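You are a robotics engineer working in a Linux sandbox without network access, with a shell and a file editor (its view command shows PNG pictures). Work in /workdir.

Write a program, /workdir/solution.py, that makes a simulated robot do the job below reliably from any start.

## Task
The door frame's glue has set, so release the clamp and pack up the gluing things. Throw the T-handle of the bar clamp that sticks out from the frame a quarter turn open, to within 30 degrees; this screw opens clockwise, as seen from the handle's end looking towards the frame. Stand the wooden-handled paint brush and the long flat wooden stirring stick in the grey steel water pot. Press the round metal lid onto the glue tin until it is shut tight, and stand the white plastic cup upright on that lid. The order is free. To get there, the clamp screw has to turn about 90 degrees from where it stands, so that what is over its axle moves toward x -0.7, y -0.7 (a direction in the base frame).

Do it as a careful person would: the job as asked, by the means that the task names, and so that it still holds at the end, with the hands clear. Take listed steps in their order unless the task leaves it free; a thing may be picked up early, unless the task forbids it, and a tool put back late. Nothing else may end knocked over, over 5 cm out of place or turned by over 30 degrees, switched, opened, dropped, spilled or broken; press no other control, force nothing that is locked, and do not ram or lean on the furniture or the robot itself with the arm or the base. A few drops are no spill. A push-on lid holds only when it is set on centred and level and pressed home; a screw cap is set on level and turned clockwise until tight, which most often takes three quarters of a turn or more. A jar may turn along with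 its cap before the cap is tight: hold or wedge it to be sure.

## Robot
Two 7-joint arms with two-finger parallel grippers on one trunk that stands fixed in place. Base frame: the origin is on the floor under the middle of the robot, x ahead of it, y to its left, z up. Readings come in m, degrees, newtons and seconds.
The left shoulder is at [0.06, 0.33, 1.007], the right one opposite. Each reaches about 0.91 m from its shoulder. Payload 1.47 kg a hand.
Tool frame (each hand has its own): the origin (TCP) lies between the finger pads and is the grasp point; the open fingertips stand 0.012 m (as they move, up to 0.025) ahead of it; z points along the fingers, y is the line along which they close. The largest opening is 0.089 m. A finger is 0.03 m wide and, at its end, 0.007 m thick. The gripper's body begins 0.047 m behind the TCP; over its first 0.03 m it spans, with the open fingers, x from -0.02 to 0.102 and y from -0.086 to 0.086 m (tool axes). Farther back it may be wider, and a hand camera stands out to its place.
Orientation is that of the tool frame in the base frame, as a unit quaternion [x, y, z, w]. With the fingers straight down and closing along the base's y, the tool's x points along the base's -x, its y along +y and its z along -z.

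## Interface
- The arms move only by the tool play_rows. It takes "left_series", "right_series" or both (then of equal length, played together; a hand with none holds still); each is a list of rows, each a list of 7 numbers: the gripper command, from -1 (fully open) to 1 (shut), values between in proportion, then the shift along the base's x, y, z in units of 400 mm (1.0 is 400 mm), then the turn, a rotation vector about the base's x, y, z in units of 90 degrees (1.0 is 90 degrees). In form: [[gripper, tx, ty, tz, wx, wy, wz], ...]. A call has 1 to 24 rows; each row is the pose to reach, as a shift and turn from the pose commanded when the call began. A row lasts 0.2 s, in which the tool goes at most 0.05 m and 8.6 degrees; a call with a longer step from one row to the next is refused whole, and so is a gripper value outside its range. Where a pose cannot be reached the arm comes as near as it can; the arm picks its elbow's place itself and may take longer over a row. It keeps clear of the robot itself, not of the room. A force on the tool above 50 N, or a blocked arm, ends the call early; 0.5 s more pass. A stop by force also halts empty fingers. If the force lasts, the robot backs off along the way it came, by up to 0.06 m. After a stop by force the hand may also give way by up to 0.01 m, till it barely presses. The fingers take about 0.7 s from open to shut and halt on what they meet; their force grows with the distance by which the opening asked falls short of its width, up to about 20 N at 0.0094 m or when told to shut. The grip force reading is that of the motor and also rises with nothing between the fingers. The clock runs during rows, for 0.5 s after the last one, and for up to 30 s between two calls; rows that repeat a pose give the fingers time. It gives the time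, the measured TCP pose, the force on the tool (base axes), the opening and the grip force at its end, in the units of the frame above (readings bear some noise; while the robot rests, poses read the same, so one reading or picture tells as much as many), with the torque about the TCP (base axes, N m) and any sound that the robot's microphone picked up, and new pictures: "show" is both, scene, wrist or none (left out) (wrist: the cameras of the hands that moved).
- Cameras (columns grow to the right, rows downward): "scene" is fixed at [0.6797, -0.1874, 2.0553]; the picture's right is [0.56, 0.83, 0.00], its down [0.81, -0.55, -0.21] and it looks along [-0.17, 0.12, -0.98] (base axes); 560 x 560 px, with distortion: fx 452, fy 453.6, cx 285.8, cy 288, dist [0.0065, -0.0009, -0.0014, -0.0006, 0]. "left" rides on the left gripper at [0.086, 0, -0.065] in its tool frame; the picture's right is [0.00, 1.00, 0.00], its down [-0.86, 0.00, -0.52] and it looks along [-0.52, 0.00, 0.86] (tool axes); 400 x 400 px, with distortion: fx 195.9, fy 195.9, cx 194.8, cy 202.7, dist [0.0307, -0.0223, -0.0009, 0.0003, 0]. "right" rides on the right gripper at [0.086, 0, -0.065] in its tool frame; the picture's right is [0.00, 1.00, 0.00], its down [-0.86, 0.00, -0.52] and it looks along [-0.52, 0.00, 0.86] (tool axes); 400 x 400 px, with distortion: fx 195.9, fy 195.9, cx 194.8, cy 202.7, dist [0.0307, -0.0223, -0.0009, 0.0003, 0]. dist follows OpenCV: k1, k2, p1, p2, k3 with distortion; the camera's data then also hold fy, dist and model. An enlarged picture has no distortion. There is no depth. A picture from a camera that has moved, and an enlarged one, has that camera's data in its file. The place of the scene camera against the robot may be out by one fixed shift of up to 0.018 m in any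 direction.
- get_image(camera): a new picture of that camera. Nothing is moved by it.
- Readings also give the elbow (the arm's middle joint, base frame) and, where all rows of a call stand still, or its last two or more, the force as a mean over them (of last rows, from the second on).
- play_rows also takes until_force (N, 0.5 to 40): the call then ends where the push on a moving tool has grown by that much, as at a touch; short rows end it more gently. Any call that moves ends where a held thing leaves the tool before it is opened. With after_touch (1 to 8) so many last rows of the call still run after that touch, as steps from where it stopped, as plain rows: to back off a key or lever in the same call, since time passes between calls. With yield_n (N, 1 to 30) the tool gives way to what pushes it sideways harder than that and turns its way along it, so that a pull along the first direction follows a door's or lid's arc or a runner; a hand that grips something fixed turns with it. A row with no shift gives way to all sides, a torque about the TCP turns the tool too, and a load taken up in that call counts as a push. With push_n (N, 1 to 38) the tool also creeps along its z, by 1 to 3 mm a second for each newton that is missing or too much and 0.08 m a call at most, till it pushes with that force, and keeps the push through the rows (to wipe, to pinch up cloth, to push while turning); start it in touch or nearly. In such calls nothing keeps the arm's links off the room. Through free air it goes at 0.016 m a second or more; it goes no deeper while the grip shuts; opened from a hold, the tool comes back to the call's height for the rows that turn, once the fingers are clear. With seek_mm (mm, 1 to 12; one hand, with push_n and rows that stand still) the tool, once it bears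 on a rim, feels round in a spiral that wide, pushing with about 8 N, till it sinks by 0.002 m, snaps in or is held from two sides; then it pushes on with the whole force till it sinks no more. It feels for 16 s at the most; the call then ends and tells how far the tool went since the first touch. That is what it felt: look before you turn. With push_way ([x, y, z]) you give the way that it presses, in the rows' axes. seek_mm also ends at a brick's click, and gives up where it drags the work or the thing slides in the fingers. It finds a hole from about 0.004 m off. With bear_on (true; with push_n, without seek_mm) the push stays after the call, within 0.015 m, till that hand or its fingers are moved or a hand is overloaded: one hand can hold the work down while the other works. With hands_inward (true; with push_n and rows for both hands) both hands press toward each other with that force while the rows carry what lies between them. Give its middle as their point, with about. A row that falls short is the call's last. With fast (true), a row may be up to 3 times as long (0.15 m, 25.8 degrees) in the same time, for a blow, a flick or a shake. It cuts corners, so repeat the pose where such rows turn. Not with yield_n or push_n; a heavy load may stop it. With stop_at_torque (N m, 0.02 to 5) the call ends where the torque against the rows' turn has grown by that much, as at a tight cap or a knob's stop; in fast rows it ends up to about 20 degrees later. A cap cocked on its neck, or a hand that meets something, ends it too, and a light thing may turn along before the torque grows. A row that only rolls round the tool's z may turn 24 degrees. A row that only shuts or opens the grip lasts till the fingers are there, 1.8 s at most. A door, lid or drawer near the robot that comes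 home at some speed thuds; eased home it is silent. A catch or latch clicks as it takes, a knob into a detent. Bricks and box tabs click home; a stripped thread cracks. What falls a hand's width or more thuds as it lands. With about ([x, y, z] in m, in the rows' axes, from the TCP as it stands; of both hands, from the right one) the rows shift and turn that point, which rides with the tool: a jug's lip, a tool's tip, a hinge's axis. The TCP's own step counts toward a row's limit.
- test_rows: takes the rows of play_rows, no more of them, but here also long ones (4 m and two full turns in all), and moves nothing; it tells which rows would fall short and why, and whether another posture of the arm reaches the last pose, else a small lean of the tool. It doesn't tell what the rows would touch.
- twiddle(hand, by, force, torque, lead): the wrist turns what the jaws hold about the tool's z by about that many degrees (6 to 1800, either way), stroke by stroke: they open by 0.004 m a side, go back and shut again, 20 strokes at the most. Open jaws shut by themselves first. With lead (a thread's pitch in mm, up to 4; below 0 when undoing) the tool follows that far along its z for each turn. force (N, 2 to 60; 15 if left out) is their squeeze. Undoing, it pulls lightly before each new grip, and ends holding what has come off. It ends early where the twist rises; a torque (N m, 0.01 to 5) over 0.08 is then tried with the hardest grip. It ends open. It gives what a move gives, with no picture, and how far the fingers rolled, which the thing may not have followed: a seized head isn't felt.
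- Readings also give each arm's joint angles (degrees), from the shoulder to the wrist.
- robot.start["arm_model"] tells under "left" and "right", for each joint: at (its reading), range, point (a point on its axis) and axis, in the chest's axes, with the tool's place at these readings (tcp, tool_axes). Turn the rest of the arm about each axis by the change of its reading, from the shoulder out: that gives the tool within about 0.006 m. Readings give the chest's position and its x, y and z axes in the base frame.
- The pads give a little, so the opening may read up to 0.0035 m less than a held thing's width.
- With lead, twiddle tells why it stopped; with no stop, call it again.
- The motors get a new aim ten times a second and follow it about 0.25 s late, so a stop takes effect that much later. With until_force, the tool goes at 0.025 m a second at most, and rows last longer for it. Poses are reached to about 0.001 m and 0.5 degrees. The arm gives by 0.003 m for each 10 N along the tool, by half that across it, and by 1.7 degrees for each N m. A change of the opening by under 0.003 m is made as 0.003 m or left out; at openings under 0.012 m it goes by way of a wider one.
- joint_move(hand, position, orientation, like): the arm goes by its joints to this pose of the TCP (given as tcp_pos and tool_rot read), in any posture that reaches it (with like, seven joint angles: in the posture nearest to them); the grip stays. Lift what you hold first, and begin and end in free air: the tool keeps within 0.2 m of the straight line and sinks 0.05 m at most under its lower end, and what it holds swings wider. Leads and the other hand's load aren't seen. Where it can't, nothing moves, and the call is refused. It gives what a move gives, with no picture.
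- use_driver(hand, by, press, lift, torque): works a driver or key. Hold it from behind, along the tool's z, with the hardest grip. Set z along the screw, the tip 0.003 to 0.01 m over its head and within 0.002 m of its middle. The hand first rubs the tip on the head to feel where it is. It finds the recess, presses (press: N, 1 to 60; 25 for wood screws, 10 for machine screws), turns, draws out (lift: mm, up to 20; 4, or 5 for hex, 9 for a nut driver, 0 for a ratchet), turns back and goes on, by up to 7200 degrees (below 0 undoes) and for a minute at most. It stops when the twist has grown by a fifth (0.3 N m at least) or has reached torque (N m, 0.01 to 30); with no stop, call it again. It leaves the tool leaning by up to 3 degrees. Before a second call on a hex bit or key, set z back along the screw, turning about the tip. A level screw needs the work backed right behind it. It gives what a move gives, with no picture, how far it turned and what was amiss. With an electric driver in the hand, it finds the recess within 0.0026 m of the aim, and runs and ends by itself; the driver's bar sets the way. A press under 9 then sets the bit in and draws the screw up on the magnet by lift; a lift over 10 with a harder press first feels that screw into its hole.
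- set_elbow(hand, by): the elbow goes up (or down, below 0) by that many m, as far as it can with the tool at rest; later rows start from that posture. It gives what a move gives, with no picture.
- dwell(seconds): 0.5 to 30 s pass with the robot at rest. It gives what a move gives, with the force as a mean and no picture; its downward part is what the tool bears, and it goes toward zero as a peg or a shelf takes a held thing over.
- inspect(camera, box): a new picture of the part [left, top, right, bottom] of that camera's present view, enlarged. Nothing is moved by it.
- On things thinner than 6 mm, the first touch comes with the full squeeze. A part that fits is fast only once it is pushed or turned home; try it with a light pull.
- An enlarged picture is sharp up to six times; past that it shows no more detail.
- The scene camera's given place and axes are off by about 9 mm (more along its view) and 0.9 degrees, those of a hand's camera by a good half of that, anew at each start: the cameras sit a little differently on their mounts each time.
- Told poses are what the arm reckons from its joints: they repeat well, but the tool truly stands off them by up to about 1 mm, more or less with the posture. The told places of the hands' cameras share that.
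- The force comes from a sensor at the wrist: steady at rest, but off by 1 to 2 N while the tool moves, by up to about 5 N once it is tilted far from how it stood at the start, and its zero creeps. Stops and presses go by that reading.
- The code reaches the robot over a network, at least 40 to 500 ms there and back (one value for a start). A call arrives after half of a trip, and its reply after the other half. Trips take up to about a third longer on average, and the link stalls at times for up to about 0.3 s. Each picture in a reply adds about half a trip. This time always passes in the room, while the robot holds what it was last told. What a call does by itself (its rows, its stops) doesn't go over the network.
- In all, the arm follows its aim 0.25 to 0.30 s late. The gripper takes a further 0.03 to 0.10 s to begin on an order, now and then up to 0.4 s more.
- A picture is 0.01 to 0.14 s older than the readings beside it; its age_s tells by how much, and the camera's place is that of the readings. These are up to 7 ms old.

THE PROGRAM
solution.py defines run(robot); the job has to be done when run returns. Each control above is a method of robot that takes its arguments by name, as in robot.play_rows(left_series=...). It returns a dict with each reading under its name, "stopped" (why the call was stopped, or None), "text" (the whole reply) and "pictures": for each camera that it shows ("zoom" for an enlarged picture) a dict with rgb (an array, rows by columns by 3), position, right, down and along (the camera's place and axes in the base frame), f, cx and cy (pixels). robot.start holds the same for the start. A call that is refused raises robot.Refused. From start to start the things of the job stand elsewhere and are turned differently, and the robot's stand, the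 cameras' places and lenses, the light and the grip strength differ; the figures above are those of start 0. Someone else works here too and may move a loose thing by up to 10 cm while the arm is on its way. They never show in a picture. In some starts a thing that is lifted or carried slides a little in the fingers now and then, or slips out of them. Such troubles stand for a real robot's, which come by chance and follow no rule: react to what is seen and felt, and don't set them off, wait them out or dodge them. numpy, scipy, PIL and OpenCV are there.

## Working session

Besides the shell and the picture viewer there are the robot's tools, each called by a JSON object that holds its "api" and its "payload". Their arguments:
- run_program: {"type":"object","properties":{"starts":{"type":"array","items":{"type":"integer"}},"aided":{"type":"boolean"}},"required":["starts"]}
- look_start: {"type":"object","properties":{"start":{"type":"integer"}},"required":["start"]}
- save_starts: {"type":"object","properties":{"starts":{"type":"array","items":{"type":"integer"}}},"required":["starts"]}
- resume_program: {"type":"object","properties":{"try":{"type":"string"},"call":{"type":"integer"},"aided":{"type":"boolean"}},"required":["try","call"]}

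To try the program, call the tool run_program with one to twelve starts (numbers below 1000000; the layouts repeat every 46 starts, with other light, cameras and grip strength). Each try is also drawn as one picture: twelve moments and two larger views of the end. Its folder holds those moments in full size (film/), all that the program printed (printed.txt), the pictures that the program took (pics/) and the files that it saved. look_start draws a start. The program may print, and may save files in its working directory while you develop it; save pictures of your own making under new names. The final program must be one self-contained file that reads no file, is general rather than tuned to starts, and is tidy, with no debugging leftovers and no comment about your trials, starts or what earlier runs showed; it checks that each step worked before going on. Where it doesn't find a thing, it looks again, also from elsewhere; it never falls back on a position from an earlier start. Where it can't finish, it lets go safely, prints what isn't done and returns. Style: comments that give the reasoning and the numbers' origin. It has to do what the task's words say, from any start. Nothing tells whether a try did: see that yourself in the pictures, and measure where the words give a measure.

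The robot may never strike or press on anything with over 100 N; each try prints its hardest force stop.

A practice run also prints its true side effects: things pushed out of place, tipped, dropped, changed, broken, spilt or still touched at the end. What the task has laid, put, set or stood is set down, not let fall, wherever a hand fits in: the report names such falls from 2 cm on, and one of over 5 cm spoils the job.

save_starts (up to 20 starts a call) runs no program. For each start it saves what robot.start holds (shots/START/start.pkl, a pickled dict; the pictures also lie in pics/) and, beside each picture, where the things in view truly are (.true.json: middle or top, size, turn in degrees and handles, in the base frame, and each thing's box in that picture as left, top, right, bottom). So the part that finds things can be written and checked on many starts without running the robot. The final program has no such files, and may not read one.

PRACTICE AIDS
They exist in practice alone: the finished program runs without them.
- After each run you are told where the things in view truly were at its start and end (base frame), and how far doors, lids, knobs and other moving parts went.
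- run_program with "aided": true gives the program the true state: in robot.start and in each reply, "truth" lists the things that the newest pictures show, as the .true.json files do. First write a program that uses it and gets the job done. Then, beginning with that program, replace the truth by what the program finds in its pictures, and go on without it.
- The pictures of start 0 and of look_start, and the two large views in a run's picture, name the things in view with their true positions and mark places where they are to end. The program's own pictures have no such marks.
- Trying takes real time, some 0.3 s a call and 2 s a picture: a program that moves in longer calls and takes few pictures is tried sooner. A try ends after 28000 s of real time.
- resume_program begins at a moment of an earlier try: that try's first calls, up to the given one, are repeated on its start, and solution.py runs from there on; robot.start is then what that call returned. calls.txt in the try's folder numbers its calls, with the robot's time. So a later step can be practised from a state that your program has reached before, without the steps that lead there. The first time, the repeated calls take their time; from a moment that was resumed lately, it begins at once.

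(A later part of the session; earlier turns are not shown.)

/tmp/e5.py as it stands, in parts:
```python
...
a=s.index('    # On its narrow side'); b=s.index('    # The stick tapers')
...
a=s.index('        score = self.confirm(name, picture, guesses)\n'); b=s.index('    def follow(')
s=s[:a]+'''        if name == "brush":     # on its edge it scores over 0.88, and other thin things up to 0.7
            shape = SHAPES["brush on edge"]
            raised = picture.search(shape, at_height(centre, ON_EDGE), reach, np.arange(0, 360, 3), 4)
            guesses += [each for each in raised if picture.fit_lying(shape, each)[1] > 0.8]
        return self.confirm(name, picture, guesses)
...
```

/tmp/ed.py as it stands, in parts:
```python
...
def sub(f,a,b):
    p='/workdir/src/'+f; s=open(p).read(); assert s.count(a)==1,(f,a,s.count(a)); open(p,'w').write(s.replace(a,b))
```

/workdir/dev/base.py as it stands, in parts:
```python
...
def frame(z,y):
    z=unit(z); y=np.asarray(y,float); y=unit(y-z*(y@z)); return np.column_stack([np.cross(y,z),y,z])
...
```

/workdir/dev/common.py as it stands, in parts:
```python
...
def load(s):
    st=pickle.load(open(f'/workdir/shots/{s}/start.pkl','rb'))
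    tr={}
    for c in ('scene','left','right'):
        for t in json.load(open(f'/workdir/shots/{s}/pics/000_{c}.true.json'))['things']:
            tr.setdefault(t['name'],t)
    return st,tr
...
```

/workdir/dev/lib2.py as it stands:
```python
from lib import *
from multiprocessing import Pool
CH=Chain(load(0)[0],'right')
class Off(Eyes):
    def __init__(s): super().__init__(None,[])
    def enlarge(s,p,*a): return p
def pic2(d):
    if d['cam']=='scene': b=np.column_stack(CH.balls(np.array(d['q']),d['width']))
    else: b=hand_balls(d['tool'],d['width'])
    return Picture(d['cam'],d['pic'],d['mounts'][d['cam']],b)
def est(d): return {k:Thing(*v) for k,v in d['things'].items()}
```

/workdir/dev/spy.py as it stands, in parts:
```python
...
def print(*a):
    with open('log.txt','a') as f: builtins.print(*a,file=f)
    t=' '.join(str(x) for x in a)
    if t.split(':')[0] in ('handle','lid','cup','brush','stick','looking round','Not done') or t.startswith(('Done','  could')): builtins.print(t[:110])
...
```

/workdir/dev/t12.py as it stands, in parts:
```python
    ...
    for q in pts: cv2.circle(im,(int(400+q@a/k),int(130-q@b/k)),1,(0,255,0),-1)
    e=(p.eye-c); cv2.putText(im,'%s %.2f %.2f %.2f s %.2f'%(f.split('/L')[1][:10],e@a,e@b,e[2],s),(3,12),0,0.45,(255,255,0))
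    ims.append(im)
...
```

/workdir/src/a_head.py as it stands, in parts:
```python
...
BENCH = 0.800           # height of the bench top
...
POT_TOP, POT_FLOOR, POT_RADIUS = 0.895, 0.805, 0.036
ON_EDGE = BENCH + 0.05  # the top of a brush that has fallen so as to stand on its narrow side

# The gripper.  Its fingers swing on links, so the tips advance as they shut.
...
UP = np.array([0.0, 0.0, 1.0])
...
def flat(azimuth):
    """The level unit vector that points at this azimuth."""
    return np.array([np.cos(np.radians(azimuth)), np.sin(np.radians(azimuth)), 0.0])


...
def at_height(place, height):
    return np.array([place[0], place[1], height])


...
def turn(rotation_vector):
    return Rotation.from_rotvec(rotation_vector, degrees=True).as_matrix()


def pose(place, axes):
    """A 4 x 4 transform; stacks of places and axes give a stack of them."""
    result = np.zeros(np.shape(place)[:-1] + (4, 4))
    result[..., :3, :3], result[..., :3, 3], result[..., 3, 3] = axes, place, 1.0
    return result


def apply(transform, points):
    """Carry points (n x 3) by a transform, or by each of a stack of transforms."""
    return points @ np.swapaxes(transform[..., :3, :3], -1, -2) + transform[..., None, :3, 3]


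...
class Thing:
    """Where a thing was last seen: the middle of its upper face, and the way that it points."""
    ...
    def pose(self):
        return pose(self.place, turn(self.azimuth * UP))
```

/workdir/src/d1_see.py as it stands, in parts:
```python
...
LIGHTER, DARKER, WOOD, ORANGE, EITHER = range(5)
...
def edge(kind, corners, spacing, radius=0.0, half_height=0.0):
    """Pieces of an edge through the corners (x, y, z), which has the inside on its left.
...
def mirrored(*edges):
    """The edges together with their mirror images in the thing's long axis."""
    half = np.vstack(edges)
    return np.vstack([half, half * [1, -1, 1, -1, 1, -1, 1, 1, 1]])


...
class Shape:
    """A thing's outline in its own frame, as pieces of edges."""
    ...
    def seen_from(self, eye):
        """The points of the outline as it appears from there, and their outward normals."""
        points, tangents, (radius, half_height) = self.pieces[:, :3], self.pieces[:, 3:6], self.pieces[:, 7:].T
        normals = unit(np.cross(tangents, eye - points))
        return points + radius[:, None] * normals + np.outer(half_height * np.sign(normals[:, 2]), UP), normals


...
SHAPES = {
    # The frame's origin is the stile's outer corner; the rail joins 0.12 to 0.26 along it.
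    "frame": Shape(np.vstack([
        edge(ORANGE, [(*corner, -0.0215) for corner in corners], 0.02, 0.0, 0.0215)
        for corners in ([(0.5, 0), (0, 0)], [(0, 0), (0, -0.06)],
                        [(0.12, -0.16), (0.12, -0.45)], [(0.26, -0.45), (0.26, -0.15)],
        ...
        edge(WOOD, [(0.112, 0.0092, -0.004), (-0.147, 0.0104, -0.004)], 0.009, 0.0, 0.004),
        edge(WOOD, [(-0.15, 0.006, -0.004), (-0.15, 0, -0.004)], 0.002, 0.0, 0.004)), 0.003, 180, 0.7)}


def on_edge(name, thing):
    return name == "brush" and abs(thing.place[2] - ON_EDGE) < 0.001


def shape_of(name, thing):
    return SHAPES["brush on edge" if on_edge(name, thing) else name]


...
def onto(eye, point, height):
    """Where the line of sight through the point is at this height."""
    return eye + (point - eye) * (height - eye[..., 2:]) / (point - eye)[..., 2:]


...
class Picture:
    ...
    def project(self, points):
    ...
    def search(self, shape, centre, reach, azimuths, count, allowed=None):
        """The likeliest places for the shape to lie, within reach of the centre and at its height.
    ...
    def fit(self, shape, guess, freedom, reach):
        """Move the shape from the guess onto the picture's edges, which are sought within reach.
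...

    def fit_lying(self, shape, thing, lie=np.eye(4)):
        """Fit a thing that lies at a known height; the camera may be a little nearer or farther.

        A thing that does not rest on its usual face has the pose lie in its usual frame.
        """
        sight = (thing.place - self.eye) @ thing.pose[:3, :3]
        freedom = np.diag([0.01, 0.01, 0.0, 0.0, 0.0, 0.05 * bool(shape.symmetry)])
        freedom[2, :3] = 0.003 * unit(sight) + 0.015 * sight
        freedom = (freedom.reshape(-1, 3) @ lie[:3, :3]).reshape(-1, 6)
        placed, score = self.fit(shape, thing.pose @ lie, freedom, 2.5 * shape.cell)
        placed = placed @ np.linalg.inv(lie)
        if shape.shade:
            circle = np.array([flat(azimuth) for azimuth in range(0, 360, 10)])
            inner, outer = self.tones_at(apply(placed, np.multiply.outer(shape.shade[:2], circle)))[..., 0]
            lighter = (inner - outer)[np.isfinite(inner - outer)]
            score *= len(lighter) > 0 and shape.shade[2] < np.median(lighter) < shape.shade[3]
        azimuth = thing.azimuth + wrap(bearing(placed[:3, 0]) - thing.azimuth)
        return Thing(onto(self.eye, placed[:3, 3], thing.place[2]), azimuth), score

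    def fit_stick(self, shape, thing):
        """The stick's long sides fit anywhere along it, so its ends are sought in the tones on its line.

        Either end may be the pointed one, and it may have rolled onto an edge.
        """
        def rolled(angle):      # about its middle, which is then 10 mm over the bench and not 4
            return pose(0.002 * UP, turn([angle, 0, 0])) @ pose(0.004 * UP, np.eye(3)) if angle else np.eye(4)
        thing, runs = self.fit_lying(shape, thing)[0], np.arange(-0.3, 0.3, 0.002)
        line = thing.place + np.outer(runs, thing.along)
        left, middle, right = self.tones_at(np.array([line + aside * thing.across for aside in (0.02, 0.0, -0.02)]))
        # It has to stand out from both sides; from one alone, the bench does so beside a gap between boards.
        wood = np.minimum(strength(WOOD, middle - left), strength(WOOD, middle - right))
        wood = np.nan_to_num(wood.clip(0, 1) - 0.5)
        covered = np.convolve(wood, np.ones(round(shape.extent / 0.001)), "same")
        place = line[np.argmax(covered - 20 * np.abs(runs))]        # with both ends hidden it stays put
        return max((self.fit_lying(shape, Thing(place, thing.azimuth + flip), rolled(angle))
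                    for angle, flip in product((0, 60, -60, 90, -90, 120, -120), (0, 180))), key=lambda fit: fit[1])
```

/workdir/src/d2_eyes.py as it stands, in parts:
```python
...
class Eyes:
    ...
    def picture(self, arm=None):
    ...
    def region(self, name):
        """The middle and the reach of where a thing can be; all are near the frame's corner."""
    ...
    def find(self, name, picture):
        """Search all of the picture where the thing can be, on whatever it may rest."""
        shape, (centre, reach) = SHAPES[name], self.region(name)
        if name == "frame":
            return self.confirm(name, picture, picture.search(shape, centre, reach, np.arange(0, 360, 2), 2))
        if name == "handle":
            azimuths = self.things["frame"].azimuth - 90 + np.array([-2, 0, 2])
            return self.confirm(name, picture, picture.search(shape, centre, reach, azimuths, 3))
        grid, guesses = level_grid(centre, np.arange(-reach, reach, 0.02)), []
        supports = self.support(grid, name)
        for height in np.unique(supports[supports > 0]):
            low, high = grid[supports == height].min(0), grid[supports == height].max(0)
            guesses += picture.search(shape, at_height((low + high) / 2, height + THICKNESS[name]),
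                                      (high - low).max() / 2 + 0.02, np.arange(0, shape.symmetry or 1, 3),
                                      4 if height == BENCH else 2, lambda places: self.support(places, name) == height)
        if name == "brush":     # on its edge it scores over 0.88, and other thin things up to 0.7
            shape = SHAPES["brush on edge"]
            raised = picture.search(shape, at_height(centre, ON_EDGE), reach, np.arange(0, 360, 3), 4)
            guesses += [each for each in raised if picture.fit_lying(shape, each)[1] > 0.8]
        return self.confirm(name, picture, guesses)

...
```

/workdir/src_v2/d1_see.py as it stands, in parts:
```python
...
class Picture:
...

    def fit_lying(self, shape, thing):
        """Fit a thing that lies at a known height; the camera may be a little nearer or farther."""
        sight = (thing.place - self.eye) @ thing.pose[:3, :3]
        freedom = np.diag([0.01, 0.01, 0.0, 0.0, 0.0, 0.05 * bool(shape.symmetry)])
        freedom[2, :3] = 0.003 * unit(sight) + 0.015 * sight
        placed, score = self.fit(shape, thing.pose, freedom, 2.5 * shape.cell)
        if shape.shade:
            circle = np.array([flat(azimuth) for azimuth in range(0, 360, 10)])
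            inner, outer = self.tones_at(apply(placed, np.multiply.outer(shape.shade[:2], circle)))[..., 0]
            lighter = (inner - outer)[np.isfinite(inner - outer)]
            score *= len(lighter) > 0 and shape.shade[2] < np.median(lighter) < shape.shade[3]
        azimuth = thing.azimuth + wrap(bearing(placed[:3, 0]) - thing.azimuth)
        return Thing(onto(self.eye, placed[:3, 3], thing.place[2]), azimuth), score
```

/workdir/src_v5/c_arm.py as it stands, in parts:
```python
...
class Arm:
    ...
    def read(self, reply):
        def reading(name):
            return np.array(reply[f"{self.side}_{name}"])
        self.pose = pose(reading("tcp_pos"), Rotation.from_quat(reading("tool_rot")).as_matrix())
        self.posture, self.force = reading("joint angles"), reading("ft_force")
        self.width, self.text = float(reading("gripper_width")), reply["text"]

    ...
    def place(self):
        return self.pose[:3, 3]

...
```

```bash
cd /workdir; grep -h "MOVED stirring" runs/0[12]*/log.txt | sed 's/.*-> \[ *\([^]]*\)\] rel.*tilt \([0-9]*\) .*/\1 \2/' | awk '$3<0.835{print $3,$4}' | sort | uniq -c | tr '\n' ';'; echo; grep -h "^DROP" runs/028*/log.txt | awk '{t=$(NF-1); if(t>90)t=180-t; if(t>2) print}'; for s in 333 336 340 329; do echo == $s; grep -n "" runs/028_start$s/log.txt | grep -A400 -m1 "DROP" | grep  "DROP\|^[0-9]*:survey\|RELAY\|stroke\|stands brush True(na) True\|MOVED" | cut -c1-150 | uniq -f1 | head -24; done
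```

```text
     60 0.804 0;     23 0.804 180;      1 0.804 26;      1 0.804 27;      1 0.805 1;      1 0.805 4;      1 0.81 85;      3 0.81 90;      1 0.828 9;      1 0.831 93;
DROP stick hand [ 0.6  -0.46  1.15] -> [0.567, -0.437, 0.81] 90 119.0
DROP brush hand [ 0.28 -0.74  1.13] -> [0.304, -0.741, 0.812] 3 6.0
DROP brush hand [ 0.31 -0.73  1.06] -> [0.304, -0.726, 0.811] 6 -18.0
DROP brush hand [ 0.32 -0.7   1.12] -> [0.347, -0.71, 0.814] 5 -24.0
DROP brush hand [ 0.58 -0.46  1.19] -> [0.547, -0.534, 0.824] 91 89.0
DROP brush hand [ 0.76 -0.55  1.08] -> [0.772, -0.499, 0.811] 176 50.0
DROP brush hand [ 0.71 -0.56  1.06] -> [0.736, -0.525, 0.809] 173 43.0
DROP brush hand [ 0.69 -0.42  1.1 ] -> [0.717, -0.442, 0.809] 173 -16.0
DROP stick hand [ 0.78 -0.25  1.14] -> [0.847, -0.229, 0.828] 9 -134.0
DROP stick hand [ 0.73 -0.21  1.07] -> [0.773, -0.157, 0.831] 93 -116.0
DROP brush hand [-0.02 -0.81  1.08] -> [-0.141, -0.943, 0.83] 14 160.0
DROP stick hand [ 0.15 -0.57  1.04] -> [0.133, -0.628, 0.81] 90 113.0
DROP brush hand [ 0.7  -0.35  0.94] -> [0.714, -0.349, 0.81] 173 -100.0
DROP brush hand [ 0.68 -0.32  1.  ] -> [0.71, -0.386, 0.81] 169 -136.0
DROP brush hand [ 0.58 -0.33  1.04] -> [0.643, -0.339, 0.809] 5 -9.0
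DROP brush hand [ 0.59 -0.3   1.07] -> [0.682, -0.319, 0.811] 9 -13.0
== 333
92:DROP brush hand [ 0.68 -0.55  0.98] -> [0.659, -0.513, 0.808] 0 84.0
100:survey ['cup', 'handle', 'lid'] []
106:  #224(223) MOVED paint brush [ 0.659 -0.483  0.917] -> [ 0.772 -0.499  0.811] rel [ 0.043 -0.001  0.051] -> [-0.052 -0.128  0.24 ] tilt 176 yaw 5
107:DROP brush hand [ 0.76 -0.55  1.08] -> [0.772, -0.499, 0.811] 176 50.0
115:survey ['cup', 'handle', 'lid'] []
121:  #252(251) MOVED paint brush [ 0.773 -0.499  0.921] -> [ 0.736 -0.525  0.809] rel [ 0.044 -0.     0.047] -> [-0.06  -0.022  0.243] tilt 173 yaw 4
122:DROP brush hand [ 0.71 -0.56  1.06] -> [0.736, -0.525, 0.809] 173 43.0
130:survey ['cup', 'handle', 'lid'] []
135:  #280(279) MOVED paint brush [ 0.736 -0.526  0.918] -> [ 0.717 -0.442  0.809] rel [ 0.042 -0.001  0.05 ] -> [-0.122 -0.027  0.264] tilt 173 yaw -
136:DROP brush hand [ 0.69 -0.42  1.1 ] -> [0.717, -0.442, 0.809] 173 -16.0
143:survey ['cup', 'handle', 'lid'] []
144:stroke stick
149:  #305(304) MOVED stirring stick [ 0.792 -0.422  0.804] -> [ 0.793 -0.375  0.804] rel [-0.018  0.001  0.029] -> [-0.02   0.004  0.028] tilt 0 yaw 
158:  #341(340) MOVED paint brush [ 0.429 -0.405  0.916] -> [ 0.435 -0.413  0.908] rel [ 0.041 -0.001  0.018] -> [0.048 0.001 0.028] tilt 111 yaw 124.
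163:survey ['brush', 'cup', 'handle', 'lid'] []
169:  #371(370) MOVED stirring stick [ 0.782 -0.423  0.953] -> [ 0.78  -0.413  0.804] rel [0.069 0.    0.023] -> [0.089 0.05  0.198] tilt 0 yaw -36.0 
170:DROP stick hand [ 0.7  -0.32  0.99] -> [0.78, -0.413, 0.804] 0 -36.0
177:survey ['brush', 'cup', 'handle', 'lid'] []
183:  #400(399) MOVED stirring stick [ 0.779 -0.414  0.914] -> [ 0.755 -0.461  0.804] rel [ 0.069 -0.001  0.023] -> [ 0.036 -0.045  0.296] tilt 0 yaw 
184:DROP stick hand [ 0.69 -0.43  1.1 ] -> [0.755, -0.461, 0.804] 0 -32.0
193:survey ['brush', 'cup', 'handle', 'lid'] []
198:  #425(424) MOVED stirring stick [ 0.754 -0.462  0.804] -> [ 0.744 -0.472  0.81 ] rel [ 0.033 -0.     0.023] -> [0.029 0.014 0.057] tilt 85 yaw -3
211:survey ['brush', 'cup', 'handle', 'lid'] []
== 336
97:DROP brush hand [ 0.64 -0.41  0.99] -> [0.661, -0.348, 0.808] 0 52.0
104:survey ['cup', 'handle', 'lid'] []
109:  #240(239) MOVED paint brush [ 0.66  -0.349  0.917] -> [ 0.671 -0.358  0.808] rel [ 0.054 -0.001  0.036] -> [-0.03  -0.043  0.174] tilt 0 yaw 39.
110:DROP brush hand [ 0.67 -0.39  0.99] -> [0.671, -0.358, 0.808] 0 39.0
117:survey ['cup', 'handle', 'lid'] []
122:  #268(267) MOVED paint brush [ 0.67  -0.357  0.917] -> [ 0.672 -0.5    0.808] rel [ 0.056 -0.002  0.036] -> [-0.024 -0.042  0.241] tilt 0 yaw 21.
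123:DROP brush hand [ 0.62 -0.55  1.04] -> [0.672, -0.5, 0.808] 0 21.0
130:survey ['cup', 'handle', 'lid'] []
135:  #296(295) MOVED paint brush [ 0.673 -0.5    0.918] -> [ 0.674 -0.454  0.808] rel [ 0.046 -0.     0.05 ] -> [-0.08   0.002  0.195] tilt 0 yaw 15.
136:DROP brush hand [ 0.63 -0.45  1.01] -> [0.674, -0.454, 0.808] 0 15.0
143:survey ['cup', 'handle', 'lid'] []
148:  #324(323) MOVED paint brush [ 0.674 -0.454  0.918] -> [ 0.694 -0.432  1.014] rel [ 0.035 -0.     0.063] -> [ 0.027 -0.001  0.066] tilt 20 yaw 28
152:  #342(341) MOVED paint brush [ 0.491 -0.333  0.915] -> [ 0.494 -0.342  0.908] rel [0.028 0.    0.067] -> [ 0.024 -0.002  0.078] tilt 69 yaw 118.0
157:survey ['brush', 'cup', 'handle', 'lid'] []
163:  #371(370) MOVED stirring stick [ 0.789 -0.288  0.914] -> [ 0.847 -0.229  0.828] rel [ 0.039 -0.     0.074] -> [-0.222 -0.155  0.168] tilt 9 yaw 
164:DROP stick hand [ 0.78 -0.25  1.14] -> [0.847, -0.229, 0.828] 9 -134.0
171:survey ['brush', 'cup', 'handle', 'lid'] []
181:  #409(408) MOVED stirring stick [ 0.847 -0.229  0.938] -> [ 0.773 -0.157  0.831] rel [ 0.081 -0.     0.022] -> [ 0.036 -0.044  0.245] tilt 93 yaw
182:DROP stick hand [ 0.73 -0.21  1.07] -> [0.773, -0.157, 0.831] 93 -116.0
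190:survey ['brush', 'cup', 'handle', 'lid'] []
== 340
93:DROP brush hand [-0.01 -0.87  1.1 ] -> [0.001, -0.928, 0.808] 0 -119.0
100:survey ['cup', 'handle', 'lid'] []
104:  #221(220) MOVED paint brush [ 0.001 -0.927  0.848] -> [ 0.001 -0.926  0.915] rel [ 0.034 -0.001  0.062] -> [ 0.031 -0.001  0.065] tilt 3 yaw -11
107:  #224(223) MOVED paint brush [ 0.001 -0.926  0.915] -> [-0.132 -0.94   0.832] rel [ 0.031 -0.001  0.065] -> [-0.009 -0.068  0.296] tilt 15 yaw 16
108:  #225(224) MOVED paint brush [-0.132 -0.94   0.832] -> [-0.138 -0.942  0.83 ] rel [-0.009 -0.068  0.296] -> [-0.006 -0.066  0.301] tilt 15 yaw 16
109:  #226(225) MOVED paint brush [-0.138 -0.942  0.83 ] -> [-0.141 -0.943  0.83 ] rel [-0.006 -0.066  0.301] -> [-0.004 -0.064  0.303] tilt 14 yaw 16
110:DROP brush hand [-0.02 -0.81  1.08] -> [-0.141, -0.943, 0.83] 14 160.0
117:survey ['cup', 'handle', 'lid'] []
118:stroke brush
130:survey ['cup', 'handle', 'lid'] []
131:stroke brush
147:survey ['cup', 'handle', 'lid'] []
148:stroke brush
158:survey ['cup', 'handle', 'lid'] []
159:stroke brush
169:survey ['cup', 'handle', 'lid'] []
170:stroke brush
180:survey ['cup', 'handle', 'lid'] []
181:stroke brush
192:survey ['cup', 'handle', 'lid'] []
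197:  #410(409) MOVED stirring stick [ 0.301 -0.944  0.914] -> [ 0.273 -0.756  0.804] rel [ 0.052 -0.     0.06 ] -> [0.066 0.099 0.208] tilt 180 yaw 1
198:DROP stick hand [ 0.21 -0.75  1.03] -> [0.273, -0.756, 0.804] 180 150.0
205:survey ['cup', 'handle', 'lid'] []
210:  #438(437) MOVED stirring stick [ 0.272 -0.757  0.914] -> [ 0.208 -0.641  0.804] rel [ 0.052 -0.     0.061] -> [0.016 0.106 0.194] tilt 180 yaw 1
== 329
100:DROP brush hand [ 0.6  -0.51  0.95] -> [0.613, -0.462, 0.808] 0 110.0
108:survey ['cup', 'handle', 'lid'] []
113:  #242(241) MOVED paint brush [ 0.583 -0.461  0.918] -> [ 0.664 -0.484  0.808] rel [0.045 0.    0.051] -> [-0.141 -0.046  0.259] tilt 0 yaw 113.0 
114:DROP brush hand [ 0.64 -0.47  1.1 ] -> [0.664, -0.484, 0.808] 0 113.0
123:survey ['cup', 'handle', 'lid'] []
128:  #271(270) MOVED paint brush [ 0.642 -0.463  0.918] -> [ 0.635 -0.469  0.808] rel [ 0.04  -0.001  0.031] -> [-0.001  0.045  0.149] tilt 0 yaw 92.
129:DROP brush hand [ 0.61 -0.52  0.95] -> [0.635, -0.469, 0.808] 0 92.0
137:survey ['cup', 'handle', 'lid'] []
141:  #296(295) MOVED paint brush [ 0.634 -0.468  0.848] -> [ 0.635 -0.472  0.911] rel [ 0.045 -0.001  0.051] -> [ 0.039 -0.001  0.054] tilt 5 yaw 93.
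144:  #299(298) MOVED paint brush [ 0.635 -0.472  0.911] -> [ 0.547 -0.534  0.824] rel [ 0.039 -0.001  0.054] -> [-0.04  -0.012  0.369] tilt 91 yaw 89
145:DROP brush hand [ 0.58 -0.46  1.19] -> [0.547, -0.534, 0.824] 91 89.0
151:    stands brush True(na) True
154:survey ['cup', 'handle', 'lid'] []
155:stroke brush
161:survey ['cup', 'handle', 'lid'] []
162:stroke brush
168:survey ['cup', 'handle', 'lid'] []
169:stroke brush
175:survey ['cup', 'handle', 'lid'] []
176:stroke brush
182:survey ['cup', 'handle', 'lid'] []
187:  #353(352) MOVED stirring stick [ 0.823 -0.459  0.844] -> [ 0.821 -0.444  0.804] rel [0.037 0.    0.073] -> [-0.049  0.008  0.14 ] tilt 0 yaw 55.
194:survey ['cup', 'handle', 'lid'] []
199:  #380(379) MOVED stirring stick [ 0.821 -0.413  0.914] -> [ 0.831 -0.503  0.804] rel [ 0.037 -0.     0.073] -> [-0.119 -0.045  0.285] tilt 180 ya
```

```bash
cd /workdir; python3 - <<'E'
import glob,pickle,cv2,numpy as np
ims=[]
for s in (322,329,333,336,340):
    f=sorted(glob.glob('runs/028_start%d/L*_scene_picture_survey.pkl'%s))[-1]; d=pickle.load(open(f,'rb')); im=d['pic']['rgb']
    p=d['pic']; c=(np.array(d['things']['pot'][0])+np.array(d['things']['stick'][0]))/2-p['position']; u=int(p['cx']+p['f']*(c@p['right'])/(c@p['along'])); v=int(p['cy']+p['f']*(c@p['down'])/(c@p['along']))
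    u=min(max(u,150),410); v=min(max(v,150),410)
    im=cv2.resize(im[v-150:v+150,u-150:u+150],(540,540),interpolation=cv2.INTER_CUBIC); cv2.putText(im,str(s),(5,20),0,.7,(255,255,0)); ims.append(im)
ims.append(0*ims[0])
cv2.imwrite('viz/a.png',np.vstack([np.hstack(ims[:3]),np.hstack(ims[3:])])[:,:,::-1])
E
```

```text
(no output)
```

View /workdir/viz/a.png

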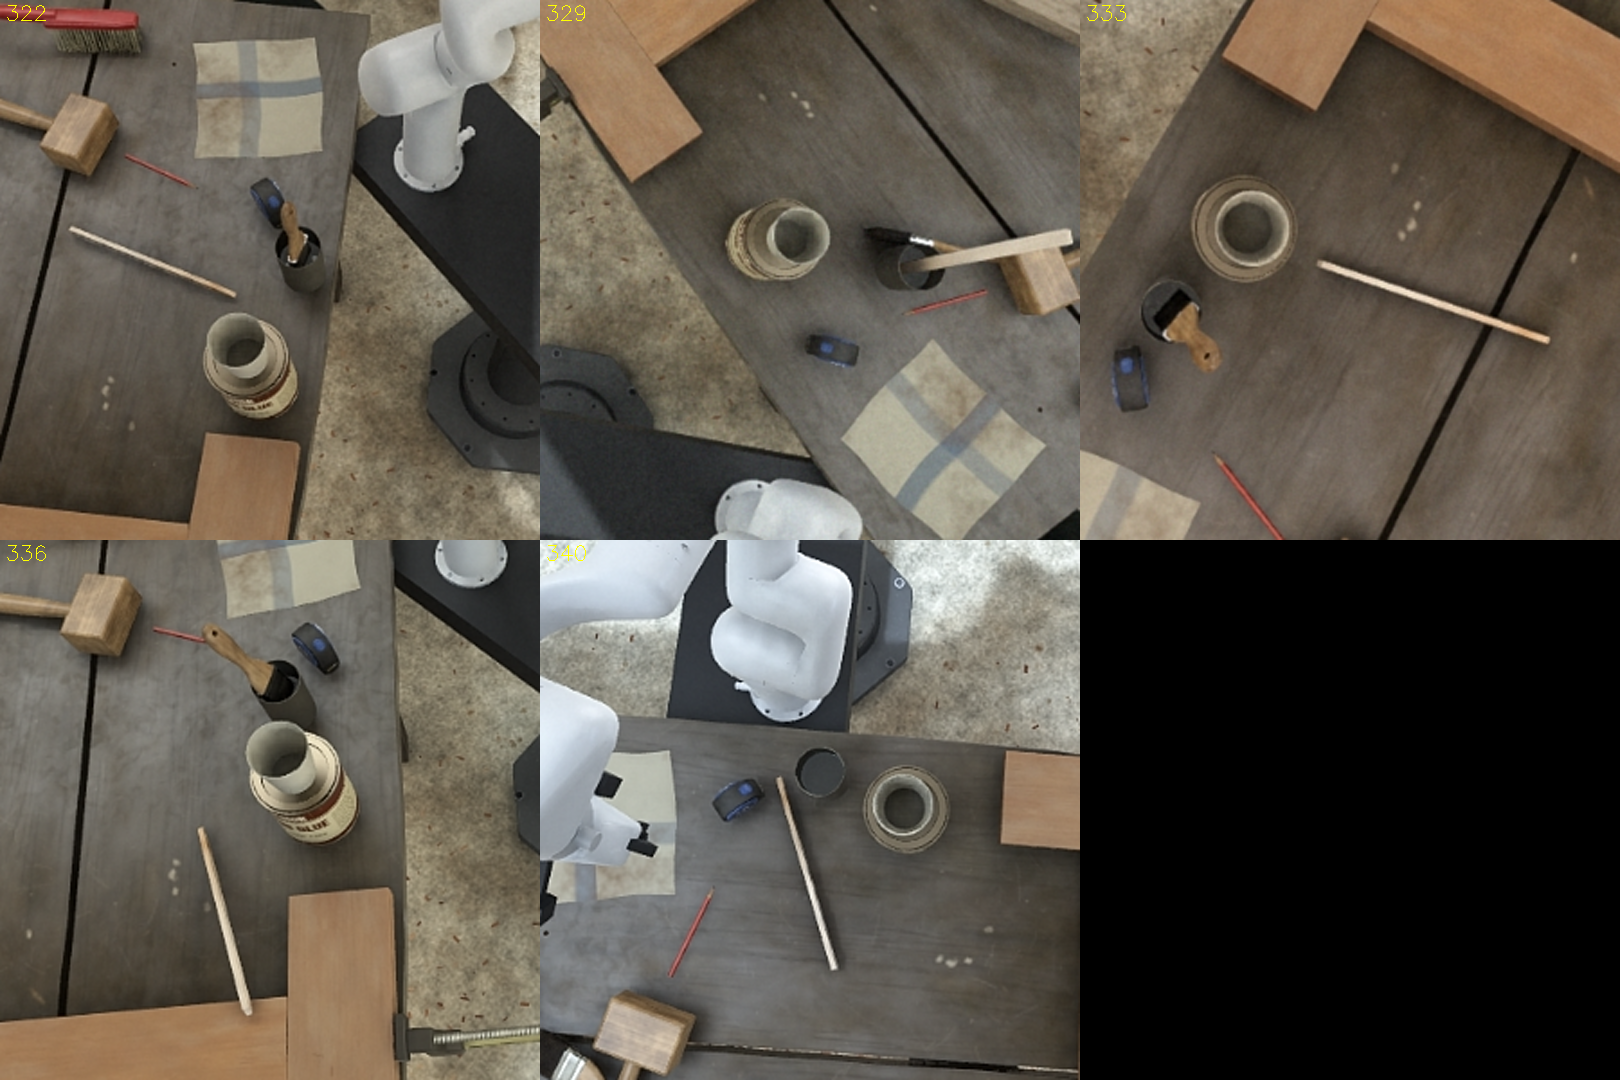

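```bash
cd /workdir; rm -rf src_v6; cp -r src src_v6; cat dev/t8.py; cd dev; time python3 t8.py 2>&1 | tail -12 | cut -c1-200
```

```text
"""regression of the stick's fit on all saved pictures"""
from lib2 import *
def one(f):
    d=pickle.load(open(f,'rb')); t=d['all'].get('stirring stick')
    if not t or abs(t['centre'][2]-0.805)>0.007 or 'stick' not in d['things'] or not d['mounts']['right'].any(): return None
    p=pic2(d); true=Thing(at_height(t['centre'],0.808),t['yaw']); px=p.project(true.place)
    if not(20<px.min() and px.max()<p.size-20) or np.isnan(p.tones_at(true.place[None,None]+0.08*np.array([[true.along,-true.along]]))).all(): return None
    if d['cam']!='scene' and (apart(d['tool'][:3,3],true.place)>0.16 or d['width']>0.045): return None
    th,sc=p.fit_stick(SHAPES['stick'],replace(true,place=true.place+0.03*true.along))
    return f.split('runs/')[1][:22],d['cam'],round(1000*(th.place-true.place)@true.along,1),round(sc,2)
if __name__=='__main__':
    fs=sorted(glob.glob('/workdir/runs/02[2345]_*/L*right_picture_look.pkl'))+sorted(glob.glob('/workdir/runs/02[2345]_*/L0[3-6]*scene_picture_survey.pkl'))
    with Pool(2) as P_: r=[x for x in P_.map(one,fs) if x]
    e=np.array([x[2] for x in r]); print(len(r),np.percentile(np.abs(e),[50,90,99])); print([x for x in r if abs(x[2])>8 or x[3]<0.7])
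226 [ 1.35  5.2  27.25]
[('022_start105/L232_righ', 'right', np.float64(9.6), np.float64(0.95)), ('022_start165/L199_righ', 'right', np.float64(18.2), np.float64(0.47)), ('022_start165/L258_righ', 'right', np.float64(27.1), 
real	0m18.674s
user	0m28.732s
sys	0m2.639s
```

```bash
cd /workdir; cat > /tmp/e6.py <<'E'
exec(open('/tmp/ed.py').read())
sub('a_head.py','''ON_EDGE = BENCH + 0.05  # the top of a brush that has fallen so as to stand on its narrow side
''','''# The tops of brush and stick if they have slipped and come to stand on a narrow side.
ON_EDGE = {"brush": BENCH + 0.05, "stick": BENCH + 0.021}
''')
sub('d1_see.py','''        edge(WOOD, [(-0.15, 0.006, -0.004), (-0.15, 0, -0.004)], 0.002, 0.0, 0.004)), 0.003, 180, 0.7)}
''','''        edge(WOOD, [(-0.15, 0.006, -0.004), (-0.15, 0, -0.004)], 0.002, 0.0, 0.004)), 0.003, 180, 0.7),
    "stick on edge": Shape(mirrored(
        edge(WOOD, [(0.147, 0.004, -0.0105), (0.12, 0.004, -0.0105)], 0.009, 0.0, 0.006),
        edge(WOOD, [(0.12, 0.004, -0.0105), (-0.147, 0.004, -0.0105)], 0.009, 0.0, 0.0095)), 0.003, 180, 0.7)}
''')
sub('d1_see.py','''    return name == "brush" and abs(thing.place[2] - ON_EDGE) < 0.001
''','''    return abs(thing.place[2] - ON_EDGE.get(name, 0.0)) < 0.001
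''')
sub('d1_see.py','''SHAPES["brush on edge" if on_edge(name, thing) else name]''','''SHAPES[f"{name} on edge" if on_edge(name, thing) else name]''')
sub('d1_see.py','''    def fit_lying(self, shape, thing, lie=np.eye(4)):
        """Fit a thing that lies at a known height; the camera may be a little nearer or farther.

        A thing that does not rest on its usual face has the pose lie in its usual frame.
        """
''','''    def fit_lying(self, shape, thing):
        """Fit a thing that lies at a known height; the camera may be a little nearer or farther."""
''')
sub('d1_see.py','''        freedom = (freedom.reshape(-1, 3) @ lie[:3, :3]).reshape(-1, 6)
        placed, score = self.fit(shape, thing.pose @ lie, freedom, 2.5 * shape.cell)
        placed = placed @ np.linalg.inv(lie)
''','''        placed, score = self.fit(shape, thing.pose, freedom, 2.5 * shape.cell)
''')
sub('d1_see.py','''        Either end may be the pointed one, and it may have rolled onto an edge.
        """
        def rolled(angle):      # about its middle, which is then 10 mm over the bench and not 4
            return pose(0.002 * UP, turn([angle, 0, 0])) @ pose(0.004 * UP, np.eye(3)) if angle else np.eye(4)
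''','''        Either end may be the pointed one.
        """
''')
sub('d1_see.py','''        return max((self.fit_lying(shape, Thing(place, thing.azimuth + flip), rolled(angle))
                    for angle, flip in product((0, 60, -60, 90, -90, 120, -120), (0, 180))), key=lambda fit: fit[1])''','''        return max((self.fit_lying(shape, Thing(place, thing.azimuth + flip)) for flip in (0, 180)),
                   key=lambda fit: fit[1])''')
sub('d2_eyes.py','''        if name == "brush":     # on its edge it scores over 0.88, and other thin things up to 0.7
            shape = SHAPES["brush on edge"]
            raised = picture.search(shape, at_height(centre, ON_EDGE), reach, np.arange(0, 360, 3), 4)
''','''        if name in ON_EDGE:     # on its edge it scores over 0.88, and other thin things up to 0.7
            shape = SHAPES[f"{name} on edge"]
            raised = picture.search(shape, at_height(centre, ON_EDGE[name]), reach, np.arange(0, shape.symmetry, 3), 4)
''')
E
python3 /tmp/e6.py; cd dev; sed -i 's/^    e=np.array.*/    e=np.array([x[2] for x in r]); print(len(r),np.percentile(np.abs(e),[50,90,99]),sum(x[3]<0.7 for x in r),sum(abs(x[2])>8 and x[3]>=.7 for x in r))/' t8.py; python3 t8.py; (cd ..; mv src src_new; cp -r src_v6 src; cd dev; python3 t8.py; cd ..; rm -r src; mv src_new src)
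cat > t17.py <<'E'
# stick on edge: find / follow on the saved pictures of try 028, and false positives on the others
from lib2 import *
import glob
def one(f):
    d=pickle.load(open(f,'rb')); t=d['all'].get('stirring stick'); p=pic2(d)
    if not t or 'frame' not in d['things'] or not d['mounts']['right'].any(): return None
    e=Off(); e.things.update(est(d)); e.things.pop('stick',None)
    c,r=e.region('stick'); sh=SHAPES['stick on edge']
    fits=[p.fit_lying(sh,g) for g in p.search(sh,at_height(c,ON_EDGE['stick']),r,np.arange(0,180,3),4)]
    def off(th): return abs((th.place-t['centre'])@flat(t['yaw']+90))
    near=max([s for th,s in fits if off(th)<0.02]+[0]); far=max([s for th,s in fits if off(th)>=0.02]+[0])
    s=e.find('stick',p); th=e.things.get('stick')
    return dict(f=f.split('_start')[1][:26],z=t['centre'][2],tilt=t['tilt'],near=near,far=far,s=s,edge=bool(th and on_edge('stick',th)),err=th and ((th.place-t['centre'])@np.array([flat(t['yaw']),flat(t['yaw']+90)]).T*1000).round(0))
fs=sorted(glob.glob('/workdir/runs/028*/L*_view.pkl')+glob.glob('/workdir/runs/028*/L*_survey.pkl'))
if len(sys.argv)>1: fs=[f for f in fs if any(a in f for a in sys.argv[1:])]
with Pool(2) as P: R=[r for r in P.map(one,fs) if r]
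pickle.dump(R,open('/tmp/t17.pkl','wb'))
for r in R:
    if r['z']<0.84 and 60<r['tilt']<120: print('EDGE',r['f'],r['z'],'%.2f %.2f %.2f'%(r['near'],r['far'],r['s']),r['edge'],r['err'])
    elif r['edge'] or (r['s'] and (r['z']>0.85 or abs(r['err'][1])>6)): print('FALSE',r['f'],r['z'],r['tilt'],'%.2f %.2f %.2f'%(r['near'],r['far'],r['s']),r['edge'],r['err'])
print(len(R),np.sort([r['far'] for r in R])[-8:],np.sort([r['near'] for r in R if r['z']<0.806])[-8:])
E
time python3 t17.py > /tmp/t17.txt; grep -c EDGE /tmp/t17.txt; grep EDGE /tmp/t17.txt | awk 'NR%2' | head -40; grep -v EDGE /tmp/t17.txt | head -30
```

```text
226 [ 1.3   4.4  27.05] 14 13
226 [ 1.35  5.2  27.25] 5 18
58
EDGE 322/L472_scene_picture_sur 0.81 0.83 0.00 0.84 True [-4.  2.]
EDGE 322/L486_right_picture_vie 0.81 0.61 0.00 0.00 False None
EDGE 322/L514_scene_picture_sur 0.81 0.82 0.00 0.85 True [4. 2.]
EDGE 322/L528_right_picture_vie 0.81 0.60 0.00 0.00 False None
EDGE 322/L556_scene_picture_sur 0.81 0.84 0.00 0.86 True [-2.  2.]
EDGE 333/L442_right_picture_vie 0.81 1.00 0.00 1.00 True [-3.  1.]
EDGE 333/L452_right_picture_vie 0.81 0.92 0.00 0.92 True [-1.  0.]
EDGE 333/L474_right_picture_vie 0.81 1.00 0.00 1.00 True [-3.  1.]
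EDGE 333/L484_right_picture_vie 0.81 0.92 0.00 0.93 True [-1.  1.]
EDGE 333/L509_right_picture_vie 0.81 1.00 0.00 1.00 True [-1.  1.]
EDGE 333/L519_right_picture_vie 0.81 0.90 0.00 0.92 True [-1.  1.]
EDGE 333/L541_right_picture_vie 0.81 1.00 0.00 1.00 True [-1.  1.]
EDGE 333/L551_right_picture_vie 0.81 0.94 0.00 0.94 True [-1.  0.]
EDGE 333/L573_right_picture_vie 0.81 1.00 0.00 1.00 True [-3.  1.]
EDGE 333/L583_right_picture_vie 0.81 0.93 0.00 0.94 True [-1.  1.]
EDGE 333/L613_right_picture_vie 0.81 1.00 0.00 1.00 True [-1.  1.]
EDGE 333/L623_right_picture_vie 0.81 0.94 0.00 0.94 True [-1.  0.]
EDGE 336/L455_scene_picture_sur 0.831 0.92 0.00 0.92 True [11.  6.]
EDGE 336/L507_scene_picture_sur 0.831 0.92 0.00 0.92 True [11.  6.]
EDGE 336/L576_scene_picture_sur 0.831 0.91 0.00 0.92 True [11.  6.]
EDGE 340/L486_scene_picture_sur 0.81 0.99 0.00 0.99 True [0. 3.]
EDGE 340/L502_right_picture_vie 0.81 0.93 0.00 0.94 True [-4.  1.]
EDGE 340/L523_right_picture_vie 0.81 1.00 0.00 1.00 True [2. 0.]
EDGE 340/L539_scene_picture_sur 0.81 0.99 0.00 0.99 True [0. 3.]
EDGE 340/L555_right_picture_vie 0.81 0.87 0.00 0.87 True [-1.  1.]
EDGE 340/L577_right_picture_vie 0.81 1.00 0.00 1.00 True [-1.  0.]
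EDGE 340/L593_scene_picture_sur 0.81 0.99 0.00 0.99 True [0. 3.]
EDGE 340/L609_right_picture_vie 0.81 0.87 0.00 0.88 True [-1.  2.]
EDGE 340/L630_right_picture_vie 0.81 1.00 0.00 1.00 True [-1.  0.]
FALSE 322/L052_scene_picture_sur 0.804 0 0.99 0.00 0.99 True [ 0. -1.]
FALSE 322/L077_scene_picture_sur 0.804 0 0.99 0.00 0.99 True [-2. -1.]
FALSE 322/L162_scene_picture_sur 0.804 0 0.99 0.00 0.99 True [-2. -1.]
FALSE 322/L190_scene_picture_sur 0.804 0 0.99 0.00 0.99 True [ 0. -1.]
FALSE 322/L215_scene_picture_sur 0.804 0 0.99 0.00 0.99 True [-2. -1.]
FALSE 322/L272_scene_picture_sur 0.804 0 0.98 0.00 0.99 True [-2. -1.]
FALSE 322/L300_scene_picture_sur 0.804 0 0.99 0.00 0.99 True [-2. -1.]
FALSE 322/L328_scene_picture_sur 0.804 0 0.98 0.00 0.99 True [-1. -1.]
FALSE 322/L391_scene_picture_sur 0.804 0 0.98 0.00 0.99 True [-1. -1.]
FALSE 329/L047_scene_picture_sur 0.804 0 0.99 0.00 0.99 True [4. 4.]
FALSE 329/L072_scene_picture_sur 0.804 0 0.99 0.00 0.99 True [4. 4.]
FALSE 336/L052_scene_picture_sur 0.804 0 0.89 0.00 0.97 True [-0. -2.]
FALSE 336/L077_scene_picture_sur 0.804 0 0.89 0.00 0.97 True [-0. -2.]
FALSE 336/L159_scene_picture_sur 0.804 0 0.88 0.00 0.97 True [-0. -2.]
FALSE 336/L191_scene_picture_sur 0.804 0 0.88 0.00 0.97 True [-1. -2.]
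FALSE 336/L220_scene_picture_sur 0.804 0 0.88 0.00 0.97 True [-1. -2.]
FALSE 336/L248_scene_picture_sur 0.804 0 0.89 0.00 0.95 True [-7. -2.]
FALSE 336/L276_scene_picture_sur 0.804 0 0.89 0.00 0.96 True [-3. -2.]
FALSE 336/L304_scene_picture_sur 0.804 0 0.89 0.00 0.95 True [-3. -2.]
FALSE 336/L348_scene_picture_sur 0.804 0 0.88 0.00 0.95 True [-3. -2.]
FALSE 336/L380_scene_picture_sur 0.828 9 0.53 0.00 0.85 False [ 2. 12.]
FALSE 343/L074_scene_picture_sur 0.804 0 0.88 0.00 0.94 True [-7. -2.]
FALSE 343/L151_scene_picture_sur 0.804 0 0.89 0.00 0.95 True [-2. -2.]
FALSE 343/L264_scene_picture_sur 0.804 0 0.84 0.00 0.87 True [-9. -3.]
FALSE 343/L360_scene_picture_sur 0.804 0 0.89 0.00 0.93 True [-4. -2.]
FALSE 355/L429_scene_picture_sur 0.804 180 0.91 0.00 0.96 True [-2. -1.]
FALSE 355/L459_scene_picture_sur 0.804 0 0.90 0.00 0.97 True [ 2. -2.]
222 [0.633 0.633 0.634 0.635 0.636 0.637 0.637 0.647] [0.987 0.987 0.987 0.988 0.989 0.989 0.989 0.99 ]
real	1m30.083s
user	2m45.700s
sys	0m8.085s
```

```bash
cd /workdir/dev; cat > t18.py <<'E'
from t8 import *
fs=sorted(glob.glob('/workdir/runs/02[2345]_*/L*right_picture_look.pkl'))
ims=[]
with Pool(2) as P_: R=P_.map(one,fs)
for f,r in zip(fs,R):
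    if not r or r[3]>=0.7: continue
    d=pickle.load(open(f,'rb')); t=d['all']['stirring stick']; p=pic2(d); sh=SHAPES['stick']
    th,s=p.fit_lying(sh,Thing(at_height(t['centre'],.808),t['yaw']))
    c=np.array(t['centre']); a=flat(t['yaw']); b=flat(t['yaw']+90); k=0.00045
    g=c+np.arange(-400,400)[None,:,None]*k*a+np.arange(70,-70,-1)[:,None,None]*k*b
    im=cv2.remap(d['pic']['rgb'],p.project(g).astype(np.float32),None,cv2.INTER_CUBIC)
    pts=apply(th.pose,sh.seen_from(apply(np.linalg.inv(th.pose),p.eye[None])[0])[0]); pts=onto(p.eye,pts,c[2])-c
    for q in pts: cv2.circle(im,(int(400+q@a/k),int(70-q@b/k)),1,(0,255,0),-1)
    e=(p.eye-c); cv2.putText(im,'%s %.2f %.2f %.2f s %.2f %.2f tilt %s'%(r[0],e@a,e@b,e[2],s,r[3],t['tilt']),(3,12),0,0.45,(255,255,0))
    ims.append(im)
ims=ims[:14]
if len(ims)%2: ims.append(0*ims[0])
cv2.imwrite('/workdir/viz/a.png',np.vstack([np.hstack(ims[i:i+2]) for i in range(0,len(ims),2)])[:,:,::-1])
E
python3 t18.py
```

```text
(no output)
```

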